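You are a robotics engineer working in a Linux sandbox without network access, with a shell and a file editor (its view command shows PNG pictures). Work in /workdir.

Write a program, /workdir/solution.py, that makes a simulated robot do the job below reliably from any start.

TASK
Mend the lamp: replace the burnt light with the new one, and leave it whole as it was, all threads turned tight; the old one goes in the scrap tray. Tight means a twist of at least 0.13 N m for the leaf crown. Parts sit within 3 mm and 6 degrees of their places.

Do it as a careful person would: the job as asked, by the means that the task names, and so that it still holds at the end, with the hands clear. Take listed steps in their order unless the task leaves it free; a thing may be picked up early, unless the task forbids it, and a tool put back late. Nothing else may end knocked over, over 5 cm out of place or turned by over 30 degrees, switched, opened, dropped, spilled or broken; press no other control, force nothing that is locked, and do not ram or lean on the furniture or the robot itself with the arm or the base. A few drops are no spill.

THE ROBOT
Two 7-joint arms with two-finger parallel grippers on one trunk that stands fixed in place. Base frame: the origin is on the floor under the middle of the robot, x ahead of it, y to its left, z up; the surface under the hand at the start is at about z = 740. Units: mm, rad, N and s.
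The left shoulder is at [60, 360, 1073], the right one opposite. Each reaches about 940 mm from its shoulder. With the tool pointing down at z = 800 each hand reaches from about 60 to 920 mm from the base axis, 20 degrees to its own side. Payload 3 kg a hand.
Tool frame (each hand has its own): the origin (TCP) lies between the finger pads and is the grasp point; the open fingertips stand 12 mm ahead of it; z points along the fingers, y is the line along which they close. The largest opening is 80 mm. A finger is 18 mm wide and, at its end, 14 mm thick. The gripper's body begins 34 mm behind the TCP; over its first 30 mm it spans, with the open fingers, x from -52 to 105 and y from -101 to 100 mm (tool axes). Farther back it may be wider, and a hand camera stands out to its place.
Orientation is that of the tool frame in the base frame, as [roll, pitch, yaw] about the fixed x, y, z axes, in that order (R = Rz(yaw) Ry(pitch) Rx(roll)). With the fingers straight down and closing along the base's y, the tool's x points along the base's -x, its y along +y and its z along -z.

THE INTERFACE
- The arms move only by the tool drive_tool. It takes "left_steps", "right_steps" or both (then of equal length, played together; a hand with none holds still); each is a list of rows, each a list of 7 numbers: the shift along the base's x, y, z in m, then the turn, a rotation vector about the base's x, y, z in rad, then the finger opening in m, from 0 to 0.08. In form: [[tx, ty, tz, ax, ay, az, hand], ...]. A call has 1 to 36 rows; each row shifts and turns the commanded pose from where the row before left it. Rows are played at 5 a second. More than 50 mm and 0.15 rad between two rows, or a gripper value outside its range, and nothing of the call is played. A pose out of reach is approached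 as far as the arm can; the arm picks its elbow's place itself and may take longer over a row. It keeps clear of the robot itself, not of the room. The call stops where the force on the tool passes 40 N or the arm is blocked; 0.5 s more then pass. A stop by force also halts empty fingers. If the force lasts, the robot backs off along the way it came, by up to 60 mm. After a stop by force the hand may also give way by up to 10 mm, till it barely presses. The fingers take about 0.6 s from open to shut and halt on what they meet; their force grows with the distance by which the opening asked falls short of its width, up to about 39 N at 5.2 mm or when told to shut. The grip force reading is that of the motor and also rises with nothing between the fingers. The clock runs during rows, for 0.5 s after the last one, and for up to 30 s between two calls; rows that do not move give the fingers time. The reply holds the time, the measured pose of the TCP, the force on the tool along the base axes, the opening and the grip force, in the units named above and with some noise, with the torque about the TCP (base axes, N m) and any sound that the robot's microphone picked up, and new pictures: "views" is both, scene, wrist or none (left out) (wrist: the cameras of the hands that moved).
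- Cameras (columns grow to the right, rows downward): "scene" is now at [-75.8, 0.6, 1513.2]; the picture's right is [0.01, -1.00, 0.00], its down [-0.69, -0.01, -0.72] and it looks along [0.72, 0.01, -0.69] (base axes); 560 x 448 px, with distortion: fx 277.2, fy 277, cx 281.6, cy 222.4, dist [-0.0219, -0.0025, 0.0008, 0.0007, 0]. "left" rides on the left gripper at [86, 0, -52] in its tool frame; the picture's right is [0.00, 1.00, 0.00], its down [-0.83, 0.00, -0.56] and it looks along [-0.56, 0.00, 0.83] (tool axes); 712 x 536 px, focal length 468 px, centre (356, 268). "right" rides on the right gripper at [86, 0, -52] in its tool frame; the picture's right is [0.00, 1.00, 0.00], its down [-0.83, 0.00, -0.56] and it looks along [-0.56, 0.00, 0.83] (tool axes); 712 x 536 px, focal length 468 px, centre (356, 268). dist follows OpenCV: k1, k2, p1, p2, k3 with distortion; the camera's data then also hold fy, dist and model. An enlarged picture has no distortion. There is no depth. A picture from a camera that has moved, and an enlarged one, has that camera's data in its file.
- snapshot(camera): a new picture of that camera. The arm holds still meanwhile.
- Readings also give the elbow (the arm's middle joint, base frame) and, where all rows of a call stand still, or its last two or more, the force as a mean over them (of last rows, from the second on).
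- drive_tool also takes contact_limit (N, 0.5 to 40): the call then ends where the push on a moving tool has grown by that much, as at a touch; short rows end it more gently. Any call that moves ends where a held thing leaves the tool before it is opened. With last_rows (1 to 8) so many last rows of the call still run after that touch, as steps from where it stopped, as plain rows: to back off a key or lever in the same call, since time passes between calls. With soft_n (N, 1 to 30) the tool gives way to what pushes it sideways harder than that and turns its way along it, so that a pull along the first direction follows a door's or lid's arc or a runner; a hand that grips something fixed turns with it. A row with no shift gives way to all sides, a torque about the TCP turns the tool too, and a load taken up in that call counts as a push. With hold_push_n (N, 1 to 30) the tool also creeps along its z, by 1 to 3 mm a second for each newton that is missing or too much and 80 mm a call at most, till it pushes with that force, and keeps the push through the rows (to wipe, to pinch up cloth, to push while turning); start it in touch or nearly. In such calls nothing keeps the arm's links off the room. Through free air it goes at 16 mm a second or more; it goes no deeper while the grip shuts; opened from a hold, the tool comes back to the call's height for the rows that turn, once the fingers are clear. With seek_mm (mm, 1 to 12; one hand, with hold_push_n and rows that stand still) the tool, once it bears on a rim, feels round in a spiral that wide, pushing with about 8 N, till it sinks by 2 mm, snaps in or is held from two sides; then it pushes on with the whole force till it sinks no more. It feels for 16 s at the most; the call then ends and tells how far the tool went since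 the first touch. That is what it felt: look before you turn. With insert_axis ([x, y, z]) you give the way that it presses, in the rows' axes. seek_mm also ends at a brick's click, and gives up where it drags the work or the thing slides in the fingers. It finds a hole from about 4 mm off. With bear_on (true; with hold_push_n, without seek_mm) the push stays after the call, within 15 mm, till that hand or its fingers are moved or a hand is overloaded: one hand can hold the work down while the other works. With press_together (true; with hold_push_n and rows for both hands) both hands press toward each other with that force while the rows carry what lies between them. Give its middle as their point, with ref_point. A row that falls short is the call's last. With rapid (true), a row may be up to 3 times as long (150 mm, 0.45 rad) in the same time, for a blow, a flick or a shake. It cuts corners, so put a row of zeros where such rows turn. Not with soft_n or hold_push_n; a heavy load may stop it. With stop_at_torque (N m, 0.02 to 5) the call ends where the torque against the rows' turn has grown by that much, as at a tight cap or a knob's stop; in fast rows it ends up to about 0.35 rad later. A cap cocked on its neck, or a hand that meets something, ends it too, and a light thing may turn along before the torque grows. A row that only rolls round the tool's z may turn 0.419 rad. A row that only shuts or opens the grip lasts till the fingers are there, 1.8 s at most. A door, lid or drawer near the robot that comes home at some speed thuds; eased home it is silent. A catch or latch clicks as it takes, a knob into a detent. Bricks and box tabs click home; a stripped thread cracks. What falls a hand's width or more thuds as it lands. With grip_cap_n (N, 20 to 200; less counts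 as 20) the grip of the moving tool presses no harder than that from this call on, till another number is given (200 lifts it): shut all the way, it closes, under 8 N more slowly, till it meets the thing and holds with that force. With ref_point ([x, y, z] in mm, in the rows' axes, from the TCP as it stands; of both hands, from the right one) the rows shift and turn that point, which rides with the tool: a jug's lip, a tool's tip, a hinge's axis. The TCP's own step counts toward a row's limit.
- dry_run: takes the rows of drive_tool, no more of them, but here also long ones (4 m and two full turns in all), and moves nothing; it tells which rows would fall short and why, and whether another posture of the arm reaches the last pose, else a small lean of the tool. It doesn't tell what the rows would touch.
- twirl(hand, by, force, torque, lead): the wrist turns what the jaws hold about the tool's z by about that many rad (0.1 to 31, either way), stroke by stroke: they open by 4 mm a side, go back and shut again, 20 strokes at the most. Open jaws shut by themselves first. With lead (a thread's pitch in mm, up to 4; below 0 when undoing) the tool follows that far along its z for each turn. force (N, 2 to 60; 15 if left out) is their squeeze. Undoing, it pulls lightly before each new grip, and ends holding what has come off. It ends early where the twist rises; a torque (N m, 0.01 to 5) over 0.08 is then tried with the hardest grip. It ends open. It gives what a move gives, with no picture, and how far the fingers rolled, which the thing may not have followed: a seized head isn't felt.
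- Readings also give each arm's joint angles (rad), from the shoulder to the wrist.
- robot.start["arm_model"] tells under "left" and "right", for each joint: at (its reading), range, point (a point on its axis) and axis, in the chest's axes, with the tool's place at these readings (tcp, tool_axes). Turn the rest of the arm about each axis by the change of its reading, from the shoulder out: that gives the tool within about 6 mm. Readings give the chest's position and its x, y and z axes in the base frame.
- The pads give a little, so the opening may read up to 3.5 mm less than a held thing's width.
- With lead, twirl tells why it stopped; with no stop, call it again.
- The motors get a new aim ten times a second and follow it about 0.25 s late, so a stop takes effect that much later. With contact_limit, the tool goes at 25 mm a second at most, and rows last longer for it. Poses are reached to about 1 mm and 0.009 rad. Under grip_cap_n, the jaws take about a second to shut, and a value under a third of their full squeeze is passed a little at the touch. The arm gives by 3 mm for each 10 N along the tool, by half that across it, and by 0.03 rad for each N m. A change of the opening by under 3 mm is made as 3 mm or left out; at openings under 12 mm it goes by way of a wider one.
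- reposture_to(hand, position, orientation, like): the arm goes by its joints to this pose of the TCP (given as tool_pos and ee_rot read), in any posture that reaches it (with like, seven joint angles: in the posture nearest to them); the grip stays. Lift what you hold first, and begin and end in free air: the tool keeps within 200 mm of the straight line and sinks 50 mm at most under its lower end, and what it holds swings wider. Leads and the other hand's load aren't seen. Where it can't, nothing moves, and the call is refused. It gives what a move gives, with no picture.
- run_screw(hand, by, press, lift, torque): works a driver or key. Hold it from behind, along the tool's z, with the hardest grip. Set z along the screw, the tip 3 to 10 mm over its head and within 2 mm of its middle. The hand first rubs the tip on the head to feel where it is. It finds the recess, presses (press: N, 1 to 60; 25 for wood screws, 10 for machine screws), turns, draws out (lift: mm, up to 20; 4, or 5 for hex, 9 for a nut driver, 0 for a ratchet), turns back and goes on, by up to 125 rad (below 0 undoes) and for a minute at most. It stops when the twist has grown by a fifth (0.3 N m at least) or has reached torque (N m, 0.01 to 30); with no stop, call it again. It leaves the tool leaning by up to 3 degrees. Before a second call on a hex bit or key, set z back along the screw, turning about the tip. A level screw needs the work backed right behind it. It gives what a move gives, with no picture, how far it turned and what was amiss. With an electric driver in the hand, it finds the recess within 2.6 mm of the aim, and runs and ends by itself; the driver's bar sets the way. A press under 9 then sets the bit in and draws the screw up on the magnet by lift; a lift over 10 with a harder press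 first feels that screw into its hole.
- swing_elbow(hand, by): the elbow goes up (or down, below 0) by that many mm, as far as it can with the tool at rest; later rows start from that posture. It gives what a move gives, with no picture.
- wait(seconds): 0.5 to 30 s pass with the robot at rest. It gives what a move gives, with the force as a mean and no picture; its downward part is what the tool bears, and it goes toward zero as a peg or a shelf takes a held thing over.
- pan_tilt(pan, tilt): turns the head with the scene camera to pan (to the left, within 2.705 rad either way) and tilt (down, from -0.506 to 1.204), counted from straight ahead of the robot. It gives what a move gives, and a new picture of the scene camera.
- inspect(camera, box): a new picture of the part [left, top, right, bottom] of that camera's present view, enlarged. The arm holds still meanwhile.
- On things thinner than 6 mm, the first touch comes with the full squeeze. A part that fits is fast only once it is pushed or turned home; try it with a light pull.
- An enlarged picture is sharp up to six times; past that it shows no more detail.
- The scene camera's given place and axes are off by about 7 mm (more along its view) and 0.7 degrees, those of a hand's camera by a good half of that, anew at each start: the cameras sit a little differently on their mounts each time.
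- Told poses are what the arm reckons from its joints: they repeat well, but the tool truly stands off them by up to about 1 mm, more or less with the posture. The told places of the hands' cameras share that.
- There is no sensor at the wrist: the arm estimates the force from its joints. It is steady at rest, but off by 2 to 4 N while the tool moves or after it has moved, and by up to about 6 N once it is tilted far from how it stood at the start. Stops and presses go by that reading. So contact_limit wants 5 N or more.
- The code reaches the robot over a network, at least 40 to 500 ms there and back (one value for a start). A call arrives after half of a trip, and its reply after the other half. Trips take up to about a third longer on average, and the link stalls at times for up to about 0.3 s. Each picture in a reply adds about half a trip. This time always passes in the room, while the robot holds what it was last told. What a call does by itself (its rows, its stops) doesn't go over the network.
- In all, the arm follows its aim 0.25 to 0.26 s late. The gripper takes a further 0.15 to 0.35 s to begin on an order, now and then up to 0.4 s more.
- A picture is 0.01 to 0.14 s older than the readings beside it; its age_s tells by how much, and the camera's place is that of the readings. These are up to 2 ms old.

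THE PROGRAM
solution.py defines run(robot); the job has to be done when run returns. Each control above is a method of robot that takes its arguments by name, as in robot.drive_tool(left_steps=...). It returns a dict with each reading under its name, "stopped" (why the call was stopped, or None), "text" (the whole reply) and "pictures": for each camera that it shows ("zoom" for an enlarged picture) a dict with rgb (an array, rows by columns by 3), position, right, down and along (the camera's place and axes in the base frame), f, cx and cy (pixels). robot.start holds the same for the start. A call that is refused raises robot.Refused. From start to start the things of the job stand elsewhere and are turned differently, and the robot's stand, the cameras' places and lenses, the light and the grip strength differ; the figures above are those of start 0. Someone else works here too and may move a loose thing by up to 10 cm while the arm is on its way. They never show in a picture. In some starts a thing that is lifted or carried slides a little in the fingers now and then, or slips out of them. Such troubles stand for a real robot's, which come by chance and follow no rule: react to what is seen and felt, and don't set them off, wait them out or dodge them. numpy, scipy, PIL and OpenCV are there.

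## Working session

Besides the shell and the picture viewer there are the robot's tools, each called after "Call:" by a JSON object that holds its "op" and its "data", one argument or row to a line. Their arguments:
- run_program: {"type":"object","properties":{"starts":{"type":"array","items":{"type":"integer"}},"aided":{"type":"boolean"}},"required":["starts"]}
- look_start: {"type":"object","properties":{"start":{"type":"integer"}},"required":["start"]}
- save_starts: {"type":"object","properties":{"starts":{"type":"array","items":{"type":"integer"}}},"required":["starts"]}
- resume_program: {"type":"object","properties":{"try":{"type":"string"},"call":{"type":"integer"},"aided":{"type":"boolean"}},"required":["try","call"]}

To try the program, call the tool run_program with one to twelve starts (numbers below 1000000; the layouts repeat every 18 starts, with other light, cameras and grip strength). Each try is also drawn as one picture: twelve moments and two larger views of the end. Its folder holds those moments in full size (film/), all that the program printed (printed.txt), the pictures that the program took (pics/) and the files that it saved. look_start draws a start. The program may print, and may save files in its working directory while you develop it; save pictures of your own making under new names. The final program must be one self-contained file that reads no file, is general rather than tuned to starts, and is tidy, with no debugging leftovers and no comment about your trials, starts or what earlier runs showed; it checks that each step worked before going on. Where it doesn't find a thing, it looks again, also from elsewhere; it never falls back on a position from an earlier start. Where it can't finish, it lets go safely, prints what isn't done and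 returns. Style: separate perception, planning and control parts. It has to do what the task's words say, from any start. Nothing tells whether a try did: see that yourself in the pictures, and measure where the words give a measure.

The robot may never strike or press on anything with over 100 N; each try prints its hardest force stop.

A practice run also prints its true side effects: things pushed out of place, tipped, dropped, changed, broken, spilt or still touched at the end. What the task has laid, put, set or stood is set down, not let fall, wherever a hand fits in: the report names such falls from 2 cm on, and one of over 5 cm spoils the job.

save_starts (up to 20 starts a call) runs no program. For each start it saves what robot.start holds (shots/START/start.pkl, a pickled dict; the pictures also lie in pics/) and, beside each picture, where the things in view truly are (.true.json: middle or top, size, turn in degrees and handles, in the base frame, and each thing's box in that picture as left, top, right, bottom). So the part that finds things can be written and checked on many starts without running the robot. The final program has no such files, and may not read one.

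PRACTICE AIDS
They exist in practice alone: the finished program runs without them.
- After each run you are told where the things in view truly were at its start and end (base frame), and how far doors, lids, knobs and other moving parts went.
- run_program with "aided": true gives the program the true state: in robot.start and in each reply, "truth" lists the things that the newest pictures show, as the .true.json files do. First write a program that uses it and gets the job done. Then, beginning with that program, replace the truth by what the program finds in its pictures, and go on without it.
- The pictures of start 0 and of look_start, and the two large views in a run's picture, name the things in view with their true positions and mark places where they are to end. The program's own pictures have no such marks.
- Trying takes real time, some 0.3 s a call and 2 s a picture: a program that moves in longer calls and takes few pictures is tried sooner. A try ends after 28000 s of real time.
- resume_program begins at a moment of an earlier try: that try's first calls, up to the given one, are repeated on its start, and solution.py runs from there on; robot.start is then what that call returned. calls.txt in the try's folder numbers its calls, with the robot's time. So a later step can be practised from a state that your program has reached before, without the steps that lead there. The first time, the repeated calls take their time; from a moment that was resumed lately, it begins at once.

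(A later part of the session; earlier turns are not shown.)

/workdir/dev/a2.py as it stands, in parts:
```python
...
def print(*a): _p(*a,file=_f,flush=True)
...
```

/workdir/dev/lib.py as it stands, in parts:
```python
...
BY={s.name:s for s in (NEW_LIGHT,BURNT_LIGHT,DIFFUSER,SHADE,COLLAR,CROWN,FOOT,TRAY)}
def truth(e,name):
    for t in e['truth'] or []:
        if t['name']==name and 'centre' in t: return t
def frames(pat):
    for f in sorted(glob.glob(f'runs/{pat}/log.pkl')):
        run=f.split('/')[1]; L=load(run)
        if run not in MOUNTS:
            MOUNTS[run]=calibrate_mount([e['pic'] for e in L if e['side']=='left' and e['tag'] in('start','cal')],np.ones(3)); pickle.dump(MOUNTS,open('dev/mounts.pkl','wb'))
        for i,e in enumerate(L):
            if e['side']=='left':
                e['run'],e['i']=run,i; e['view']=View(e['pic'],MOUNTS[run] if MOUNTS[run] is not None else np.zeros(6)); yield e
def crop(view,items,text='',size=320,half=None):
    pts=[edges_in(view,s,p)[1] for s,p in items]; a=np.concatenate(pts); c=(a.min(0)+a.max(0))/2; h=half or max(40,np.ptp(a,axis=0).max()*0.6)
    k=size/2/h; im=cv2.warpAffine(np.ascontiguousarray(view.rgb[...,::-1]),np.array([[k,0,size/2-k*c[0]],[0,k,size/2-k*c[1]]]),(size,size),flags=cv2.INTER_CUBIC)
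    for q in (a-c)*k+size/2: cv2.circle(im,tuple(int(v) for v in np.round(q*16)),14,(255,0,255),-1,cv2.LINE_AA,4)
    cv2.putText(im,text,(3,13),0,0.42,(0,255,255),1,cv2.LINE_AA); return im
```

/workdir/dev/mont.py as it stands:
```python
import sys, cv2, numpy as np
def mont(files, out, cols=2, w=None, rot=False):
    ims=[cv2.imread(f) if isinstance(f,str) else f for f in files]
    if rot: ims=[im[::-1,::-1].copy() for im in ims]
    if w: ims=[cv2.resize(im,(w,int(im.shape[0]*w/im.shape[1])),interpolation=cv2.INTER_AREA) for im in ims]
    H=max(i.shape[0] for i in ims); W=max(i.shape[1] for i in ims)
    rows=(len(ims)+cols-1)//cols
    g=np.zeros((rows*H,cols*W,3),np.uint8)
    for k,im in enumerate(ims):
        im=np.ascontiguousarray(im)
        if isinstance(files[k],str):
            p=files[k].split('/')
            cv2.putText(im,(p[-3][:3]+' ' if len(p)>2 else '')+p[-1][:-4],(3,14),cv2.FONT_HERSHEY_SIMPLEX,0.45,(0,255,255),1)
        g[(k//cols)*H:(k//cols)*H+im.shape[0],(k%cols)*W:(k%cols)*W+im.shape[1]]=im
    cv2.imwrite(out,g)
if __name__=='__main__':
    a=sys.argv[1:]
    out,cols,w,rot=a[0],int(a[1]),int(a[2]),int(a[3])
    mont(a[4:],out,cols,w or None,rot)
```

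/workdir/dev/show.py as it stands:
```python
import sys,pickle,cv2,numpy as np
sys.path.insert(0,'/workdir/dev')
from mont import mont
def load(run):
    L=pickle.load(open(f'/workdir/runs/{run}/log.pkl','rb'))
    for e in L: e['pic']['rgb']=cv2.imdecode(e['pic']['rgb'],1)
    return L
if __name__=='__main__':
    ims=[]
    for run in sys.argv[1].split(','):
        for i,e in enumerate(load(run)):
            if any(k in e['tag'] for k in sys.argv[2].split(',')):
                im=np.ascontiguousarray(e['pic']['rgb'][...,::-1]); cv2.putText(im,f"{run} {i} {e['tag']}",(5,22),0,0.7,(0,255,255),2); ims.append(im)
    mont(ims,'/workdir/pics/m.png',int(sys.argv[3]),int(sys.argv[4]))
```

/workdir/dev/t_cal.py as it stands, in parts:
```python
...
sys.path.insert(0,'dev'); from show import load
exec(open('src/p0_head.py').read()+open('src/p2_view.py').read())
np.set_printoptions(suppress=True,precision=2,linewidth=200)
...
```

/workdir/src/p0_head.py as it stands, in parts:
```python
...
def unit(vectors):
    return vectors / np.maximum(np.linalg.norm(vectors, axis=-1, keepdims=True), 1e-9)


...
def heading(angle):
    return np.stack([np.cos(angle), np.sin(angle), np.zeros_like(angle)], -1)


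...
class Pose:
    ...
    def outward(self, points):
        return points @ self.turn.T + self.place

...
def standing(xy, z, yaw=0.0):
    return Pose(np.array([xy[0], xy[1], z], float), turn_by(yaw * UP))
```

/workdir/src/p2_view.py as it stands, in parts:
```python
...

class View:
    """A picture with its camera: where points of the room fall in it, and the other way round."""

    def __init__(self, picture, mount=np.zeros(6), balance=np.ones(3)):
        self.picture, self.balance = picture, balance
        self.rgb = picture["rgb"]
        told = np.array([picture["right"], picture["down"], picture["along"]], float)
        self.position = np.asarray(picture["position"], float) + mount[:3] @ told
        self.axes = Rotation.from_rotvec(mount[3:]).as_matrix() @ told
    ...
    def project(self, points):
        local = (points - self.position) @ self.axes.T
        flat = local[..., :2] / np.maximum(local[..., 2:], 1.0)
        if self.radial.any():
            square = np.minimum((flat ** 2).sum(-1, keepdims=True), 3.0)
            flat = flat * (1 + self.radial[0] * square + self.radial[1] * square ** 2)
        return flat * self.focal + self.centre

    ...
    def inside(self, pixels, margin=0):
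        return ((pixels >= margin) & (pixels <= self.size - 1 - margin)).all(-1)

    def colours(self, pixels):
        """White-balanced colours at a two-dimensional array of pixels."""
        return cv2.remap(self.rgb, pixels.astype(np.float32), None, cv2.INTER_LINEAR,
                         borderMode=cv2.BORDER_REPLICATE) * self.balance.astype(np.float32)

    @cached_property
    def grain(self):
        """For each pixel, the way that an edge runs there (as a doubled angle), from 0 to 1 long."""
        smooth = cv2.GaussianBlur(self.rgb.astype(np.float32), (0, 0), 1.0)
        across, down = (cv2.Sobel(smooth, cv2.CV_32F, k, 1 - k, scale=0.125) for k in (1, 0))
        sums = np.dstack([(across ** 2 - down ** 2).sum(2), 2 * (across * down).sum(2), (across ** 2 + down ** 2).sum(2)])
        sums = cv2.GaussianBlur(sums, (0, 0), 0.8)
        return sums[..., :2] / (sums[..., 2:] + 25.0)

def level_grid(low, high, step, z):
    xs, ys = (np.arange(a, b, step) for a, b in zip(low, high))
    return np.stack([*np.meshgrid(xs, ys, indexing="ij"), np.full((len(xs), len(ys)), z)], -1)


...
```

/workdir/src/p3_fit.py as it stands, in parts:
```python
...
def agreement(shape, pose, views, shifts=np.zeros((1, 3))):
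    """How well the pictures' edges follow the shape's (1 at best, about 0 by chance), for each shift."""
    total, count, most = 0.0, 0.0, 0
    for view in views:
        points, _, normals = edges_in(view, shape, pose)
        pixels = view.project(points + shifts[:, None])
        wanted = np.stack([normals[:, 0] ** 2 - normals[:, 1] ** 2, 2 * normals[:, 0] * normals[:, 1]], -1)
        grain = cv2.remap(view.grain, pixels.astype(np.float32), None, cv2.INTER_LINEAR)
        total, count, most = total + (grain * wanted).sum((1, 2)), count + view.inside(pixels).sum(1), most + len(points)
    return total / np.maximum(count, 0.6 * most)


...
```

View /workdir/pics/m.png

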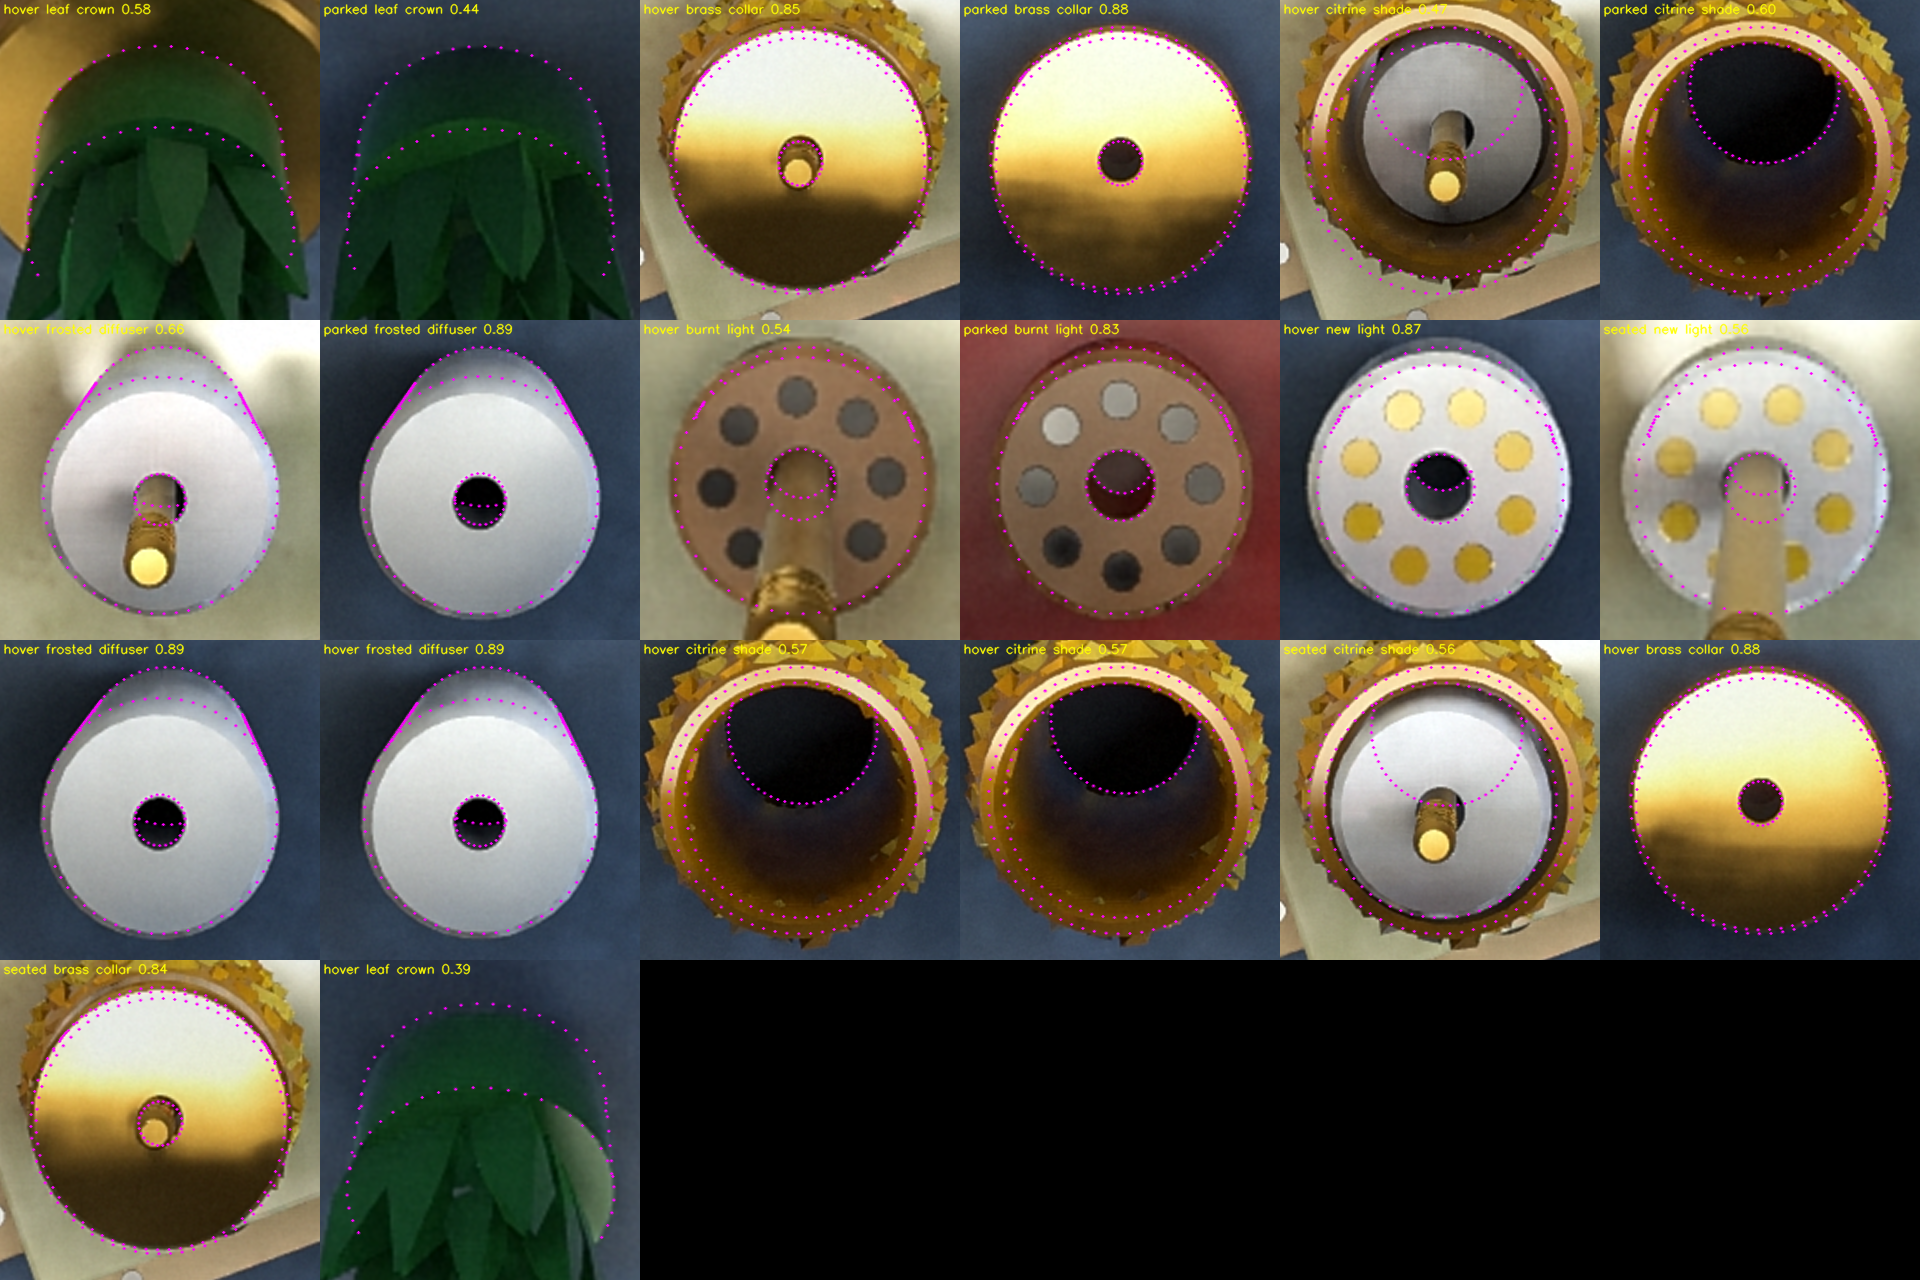

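```bash
cd /workdir && python3 - <<'E'
s=open('src/p2_view.py').read()
a=s.index('    def colours('); b=s.index('    @cached_property')
s=s[:a]+'''    def colours(self, pixels):
        """The white-balanced colours at the pixels."""
        return sample(self.rgb, pixels) * self.balance.astype(np.float32)

'''+s[b:]
s=s.replace('''class View:''','''def sample(image, pixels):
    """The image's values at a table of pixels."""
    if not pixels.size:
        return np.zeros(pixels.shape[:2] + image.shape[2:])
    return cv2.remap(image, pixels.astype(np.float32), None, cv2.INTER_LINEAR, borderMode=cv2.BORDER_REPLICATE)


class View:''')
open('src/p2_view.py','w').write(s)
s=open('src/p3_fit.py').read()
s=s.replace('''        grain = cv2.remap(view.grain, pixels.astype(np.float32), None, cv2.INTER_LINEAR)
        total, count, most = total + (grain * wanted).sum((1, 2)), count + view.inside(pixels).sum(1), most + len(points)
    return total / np.maximum(count, 0.6 * most)''','''        seen = view.inside(pixels)
        total += ((sample(view.grain, pixels) * wanted).sum(2) * seen).sum(1)
        count, most = count + seen.sum(1), most + len(points)
    return total / np.maximum(count, max(0.6 * most, 25))''')
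open('src/p3_fit.py','w').write(s)
E
time python3 dev/t_hand.py
```

```text
009_start0 3 mean [ 0.8  -0.44 -0.67 -2.41 -0.35  0.31] sd [0.04 0.16 0.14 0.2  0.03 0.09] minq 0.75
009_start1 3 mean [ 0.86 -0.84 -0.3  -3.24 -0.58  0.09] sd [0.04 0.18 0.16 0.27 0.14 0.04] minq 0.82
009_start10 3 mean [ 0.81 -0.48 -0.11 -2.06 -0.63  0.12] sd [0.03 0.16 0.15 0.13 0.09 0.12] minq 0.77
009_start11 3 mean [ 0.86 -0.61 -0.47 -2.55 -0.38  0.35] sd [0.02 0.21 0.1  0.2  0.09 0.03] minq 0.84
009_start2 4 mean [ 0.85 -0.41  0.28 -2.6  -0.24  0.03] sd [0.04 0.29 0.23 0.34 0.47 0.41] minq 0.79
009_start3 3 mean [ 0.83 -0.02  0.23 -2.34 -0.85  0.62] sd [0.04 0.1  0.29 0.26 0.15 0.13] minq 0.8
009_start4 2 mean [ 0.81 -0.44 -0.36 -1.43 -0.94 -0.05] sd [0.   0.01 0.02 0.15 0.01 0.02] minq 0.81
009_start5 3 mean [ 0.84 -0.76  0.28 -3.13 -0.95  0.67] sd [0.02 0.13 0.06 0.19 0.06 0.14] minq 0.81
009_start6 4 mean [ 0.84  0.15 -0.51 -2.06 -0.11  0.41] sd [0.03 0.12 0.15 0.13 0.37 0.09] minq 0.8
009_start7 3 mean [ 0.82 -0.67 -0.15 -1.95 -0.82  0.51] sd [0.06 0.1  0.07 0.33 0.12 0.16] minq 0.73
009_start8 4 mean [ 0.82  0.06  0.6  -3.46 -0.25  0.36] sd [0.04 0.44 0.19 0.26 0.33 0.12] minq 0.75
009_start9 3 mean [ 0.8   0.61  0.7  -1.13 -0.47  0.28] sd [0.02 0.08 0.17 0.21 0.05 0.04] minq 0.77
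brass collar 44 mean [ 0.9  -0.72  0.32 -0.4   3.42 -2.09] sd [0.06 0.88 0.68 1.16 2.71 3.65] minq 0.65
burnt light 4 mean [ 0.77 -0.41  0.86 -2.42  0.18 -0.3 ] sd [0.03 0.62 1.29 3.82 0.53 0.31] minq 0.73
citrine shade 44 mean [ 0.71  2.14 -0.74  2.24  2.53  1.06] sd [0.08 3.3  1.6  2.77 5.02 4.84] minq 0.44
foot hover 38 mean [ 0.83 -0.3  -0.02 -2.41  0.    0.  ] sd [0.04 0.46 0.47 0.7  0.   0.  ] minq 0.73
foot lifted 38 mean [ 0.59 -0.28  0.   -2.65  0.    0.  ] sd [0.06 0.49 0.5  1.29 0.   0.  ] minq 0.48
foot over 34 mean [ 0.6  -0.35  0.11 -2.92  0.    0.  ] sd [0.05 0.48 0.64 0.78 0.   0.  ] minq 0.52
foot seated 34 mean [ 0.81 -0.42  0.13 -2.57  0.    0.  ] sd [0.06 0.49 0.71 0.68 0.   0.  ] minq 0.71
frosted diffuser 39 mean [ 0.8  -1.77  0.65  0.17  3.74 -2.85] sd [0.05 4.16 1.77 1.25 8.57 7.85] minq 0.66
leaf crown 44 mean [ 0.56  0.03  0.49  0.43  2.54 -1.4 ] sd [0.18 1.87 1.2  1.3  3.11 1.14] minq 0.15
new light 8 mean [ 0.77  0.19  0.68 -0.41  0.37  0.05] sd [0.03 0.38 0.5  1.16 0.6  0.61] minq 0.71
rod-foot 38 mean [ 0.6  -0.51  0.31 -0.    0.    0.  ] sd [0.09 0.37 0.27 0.   0.   0.  ] minq 0.4
0.10030317306518555
real	0m48.136s
user	0m47.983s
sys	0m0.604s
```

View /workdir/pics/m.png

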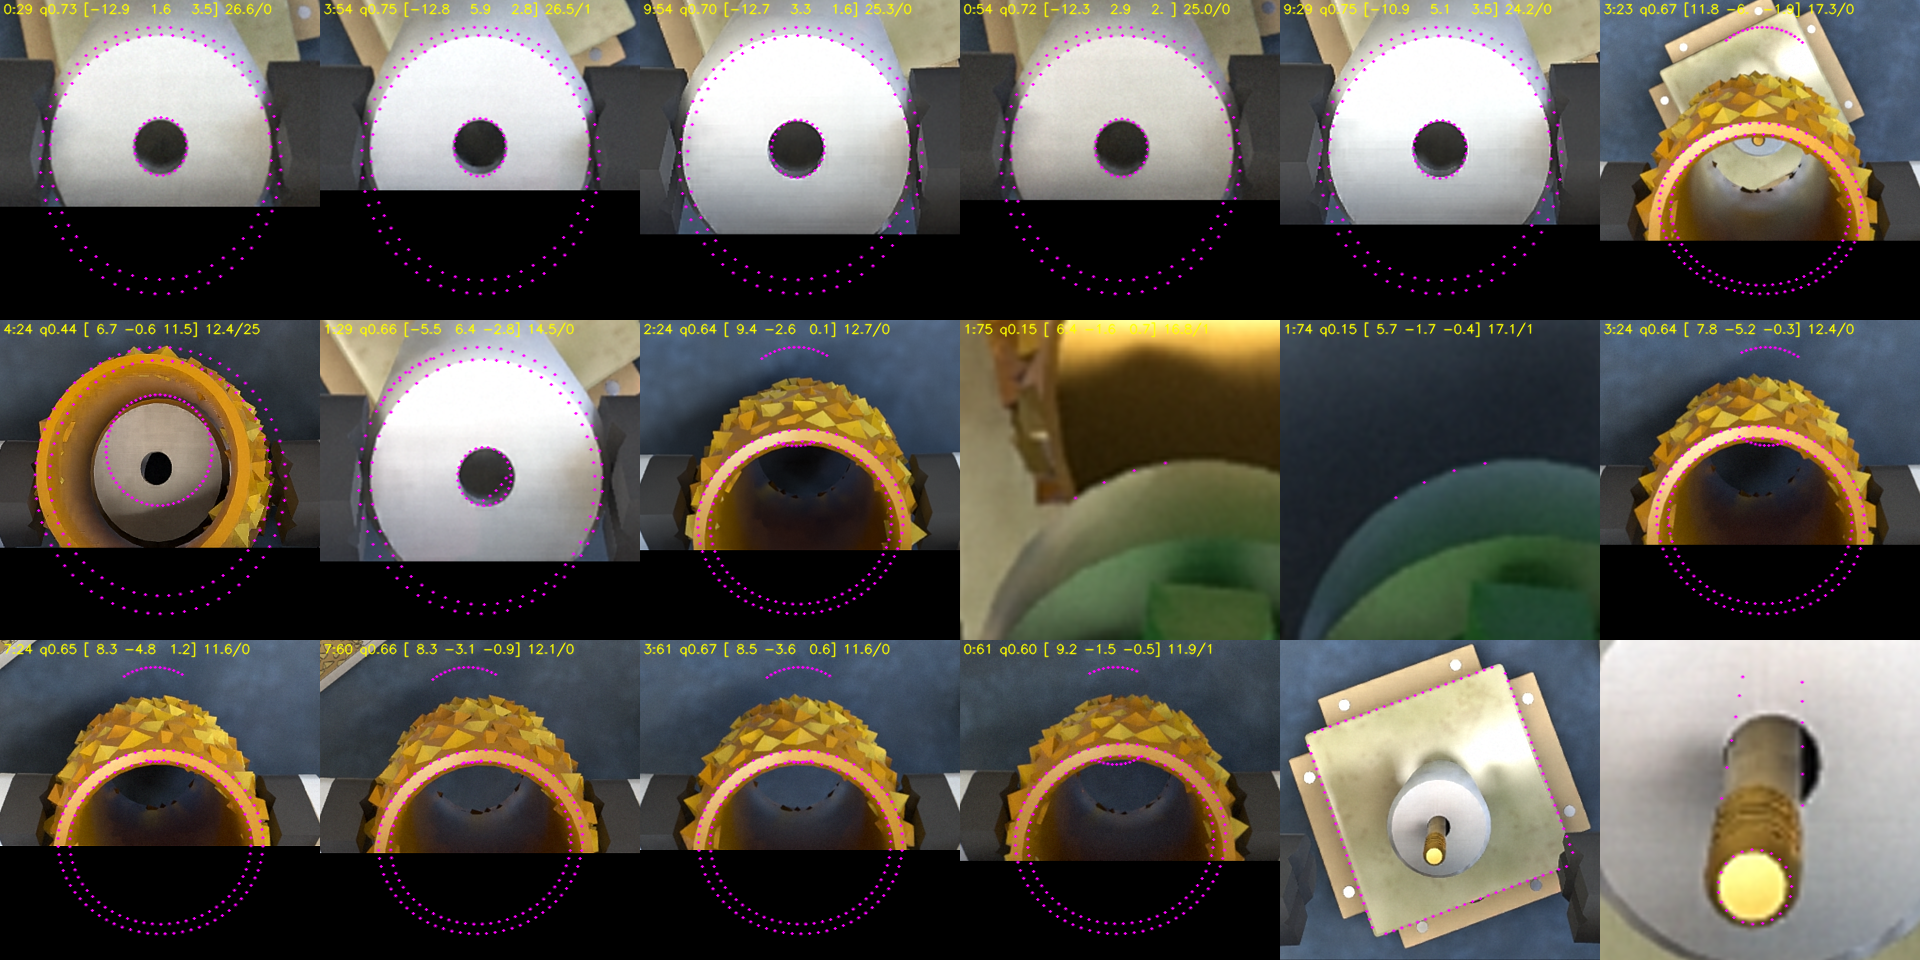

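```bash
cd /workdir && cat > dev/t_col.py <<'E'
from lib import *
import collections
def balance_of(views):
    g=level_grid((450,-250),(850,450),8,740); c=np.concatenate([v.colours(v.project(g))[v.inside(v.project(g))] for v in views])
    return np.array([80,98,120])/np.median(c,0)
C=collections.defaultdict(list); cal=collections.defaultdict(list)
for e in frames('009*'):
    v=e['view']
    if e['tag'] in('start','cal'): cal[e['run']].append(v); continue
    if isinstance(cal[e['run']],list): cal[e['run']]=balance_of(cal[e['run']]); print(e['run'],cal[e['run']],end='; ')
    v.balance=cal[e['run']]
    k,_,name=e['tag'].partition(' ')
    if k not in('hover','parked'): continue
    for nm,s in BY.items():
        t=truth(e,nm)
        if not t or t['tilt']>0 or t['foot_top_z'][0]>(745 if s is not BURNT_LIGHT or name!=nm else 770): continue
        p=standing(t['centre'],t['foot_top_z'][0]); a=np.linspace(0,6.28,40)
        r,z={FOOT:(42,28),TRAY:(35,15),SHADE:(20,50),CROWN:(6,15),COLLAR:(13,14)}.get(s,(11.8,s.height))
        px=v.project(p.outward(r*heading(a)+z*UP))
        if v.inside(px,3).all() and (px[:,1].max()<380 or abs(px[:,0]-356).max()<100): C[nm].append(v.colours(px[None])[0])
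    px=np.stack(np.meshgrid(np.arange(20,700,90),np.arange(20,380,90)),-1); C['mat'].append(v.colours(px).reshape(-1,3))
print()
for k,c in C.items():
    c=np.concatenate(c)+4; f=np.stack([c[:,0]/c[:,1],c[:,2]/c[:,1],c[:,1]],1)
    print(k,len(c),*[np.percentile(f[:,j],[2,15,50,85,98]) for j in range(3)])
import json
for f in ('runs/005_start2/pics/097_zoom','runs/005_start2/pics/100_zoom'):
    J=json.load(open(f+'.json')); J=J.get('camera',J); im=cv2.imread(f+'.png')[...,::-1].copy()
    try: v=View(dict(J,rgb=im))
    except Exception as ex: print(J); break
    d=unit(np.array([685,110,0])-v.position*[1,1,0]); side=np.cross(d,UP)
    zs=np.arange(762,846,3.)+(0 if '097' in f else 100); P=np.array([685,110,0])+zs[:,None,None]*UP+np.arange(-40,40,.1)[None,:,None]*side
    W=[]
    for dz in np.arange(-1.5,1.5,.25):
        c=v.colours(v.project(P+dz*UP))+4; m=(c[...,2]<0.42*c[...,1])&(c[...,0]>1.0*c[...,1]); W.append([np.ptp(np.nonzero(r)[0])*.05 if r.any() else 0 for r in m])
    print(dict(zip(zs.astype(int).tolist(),np.min(W,0).round(1).tolist())))
E
python3 dev/t_col.py; for i in 0 1 2 3 9 10 11; do grep -E "l (stroke|twirl|enter)" runs/009_start$i/log.txt | tail -7 | sed -E 's/.* l (\w+) \[[^,]*,[^,]*, ([^,]*), ([^,]*),.*gap [0-9.]+ [0-9.]+(.*fingers rolled: ([0-9.]+))?.*/\1 \2 \3 \5;/' | tr '\n' ' '; echo; done
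```

```text
009_start0 [1.01 1.07 1.11]; 009_start1 [0.88 0.93 0.98]; 009_start10 [0.9  1.04 1.14]; 009_start11 [0.88 0.92 0.95]; 009_start2 [0.96 0.99 0.98]; 009_start3 [0.93 0.96 0.98]; 009_start4 [0.94 1.01 1.04]; 009_start5 [1.   1.04 1.07]; 009_start6 [0.82 0.88 0.93]; 009_start7 [0.99 1.05 1.11]; 009_start8 [0.98 1.01 1.03]; 009_start9 [0.96 1.01 1.03]; 
new light 1640 [0.88 0.93 0.96 0.97 1.02] [0.67 0.97 1.   1.03 1.05] [151.51 212.09 242.   260.62 266.46]
marble lamp foot 1440 [0.68 0.96 0.99 1.22 1.37] [0.34 0.45 0.79 0.87 1.02] [ 40.63  75.85 155.4  203.2  251.18]
mat 5984 [0.75 0.78 0.81 0.95 1.25] [0.63 1.   1.22 1.26 1.31] [ 55.03  83.03 102.   119.73 219.04]
leaf crown 1680 [0.19 0.27 0.34 0.42 0.5 ] [0.28 0.39 0.53 0.62 0.75] [28.24 38.09 48.55 64.38 74.63]
brass collar 1720 [0.88 0.94 0.96 1.26 1.31] [0.39 0.43 0.72 0.96 1.03] [ 50.13  85.14 242.   267.44 274.57]
citrine shade 1520 [1.03 1.18 1.43 1.6  1.75] [0.07 0.13 0.3  0.65 0.8 ] [ 23.17  28.25  88.15 169.4  229.3 ]
frosted diffuser 1080 [0.86 0.93 0.95 0.96 0.98] [0.96 0.99 1.01 1.04 1.06] [142.12 163.51 213.1  247.95 269.12]
burnt light 240 [1.16 1.22 1.26 1.32 1.36] [0.43 0.65 0.72 0.76 0.8 ] [ 75.96  88.45 106.68 120.28 128.88]
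scrap tray 320 [1.29 1.89 2.04 2.34 2.77] [0.91 0.98 1.02 1.07 1.11] [ 36.72  56.54  81.84  93.78 101.05]
{762: 3.6, 765: 3.6, 768: 3.6, 771: 14.8, 774: 19.0, 777: 21.4, 780: 20.8, 783: 21.7, 786: 20.2, 789: 23.5, 792: 20.3, 795: 24.2, 798: 19.4, 801: 25.6, 804: 22.8, 807: 24.5, 810: 22.0, 813: 23.5, 816: 22.2, 819: 21.5, 822: 19.7, 825: 19.5, 828: 24.1, 831: 18.3, 834: 22.3, 837: 6.0, 840: 20.2, 843: 3.8}
{862: 0.5, 865: 0.0, 868: 0.0, 871: 0.0, 874: 0.0, 877: 16.0, 880: 17.2, 883: 17.3, 886: 17.8, 889: 17.8, 892: 21.6, 895: 19.2, 898: 22.5, 901: 19.6, 904: 26.4, 907: 19.6, 910: 26.3, 913: 20.0, 916: 20.5, 919: 24.4, 922: 20.0, 925: 22.8, 928: 22.8, 931: 22.9, 934: 23.0, 937: 21.6, 940: 21.0, 943: 20.4}
enter 870.1 4.478 ; stroke 869.3 -0.316 ; stroke 867.4 -0.321 ; stroke 867.1 -0.321 ; stroke 865.8 -0.321 ; stroke 864.2 -0.326 ; twirl 863.5 3.035 1.117; 
stroke 873.0 4.054 ; twirl 879.9 4.676 ; enter 1031.8 1.487 ; enter 909.9 -0.547 ; enter 908.0 -0.54 ; enter 868.0 -0.549 ; enter 887.2 -0.18 ; 
enter 869.4 4.32 ; stroke 869.2 -0.475 ; stroke 867.8 -0.485 ; stroke 866.8 -0.485 ; stroke 866.1 -0.48 ; stroke 864.2 -0.482 ; twirl 863.6 2.822 1.1; 
enter 870.4 4.25 ; stroke 869.5 -0.552 ; stroke 868.3 -0.55 ; stroke 867.4 -0.559 ; stroke 865.7 -0.552 ; stroke 865.0 -0.555 ; twirl 863.7 2.808 1.117; 
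enter 870.3 4.342 ; stroke 868.9 -0.461 ; stroke 868.6 -0.461 ; stroke 867.1 -0.463 ; stroke 865.5 -0.458 ; stroke 864.7 -0.456 ; twirl 863.7 2.951 1.1; 
enter 870.1 4.431 ; stroke 869.5 -0.365 ; stroke 864.7 -0.367 ; stroke 863.7 -0.37 ; stroke 863.4 -0.373 ; stroke 861.7 2.103 ; twirl 861.8 2.402 3.56; 
enter 907.9 -0.454 ; enter 869.1 -0.449 ; enter 870.1 4.248 ; stroke 869.1 -0.555 ; stroke 868.0 -0.557 ; stroke 866.5 -0.279 ; twirl 863.5 1.783 11.292; 
```

```bash
cd /workdir
cat > dev/t_sh.py <<'E'
from lib import *
import json
ims=[]
for f,z0 in (('runs/005_start2/pics/097_zoom',768),('runs/005_start2/pics/100_zoom',868),('runs/003_start2/pics/033_zoom',768)):
    J=json.load(open(f+'.json')); im=cv2.imread(f+'.png'); v=View(dict(J,rgb=im))
    d=unit(np.array([685,110,0])-v.position*[1,1,0]); side=np.cross(d,UP); print(v.position)
    zs=np.arange(80,-10,-.2)+z0; P=np.array([685,110,0])+zs[:,None,None]*UP+np.arange(-40,40,.2)[None,:,None]*side
    c=v.colours(v.project(P)).astype(np.uint8); c[::25,::25]=(255,0,255); ims.append(c)
mont(ims,'pics/m.png',3)
E
python3 dev/t_sh.py
```

```text
[ 685.8 -248.   879. ]
[ 685.8 -248.   879. ]
[ 685.4 -248.1  879. ]
```

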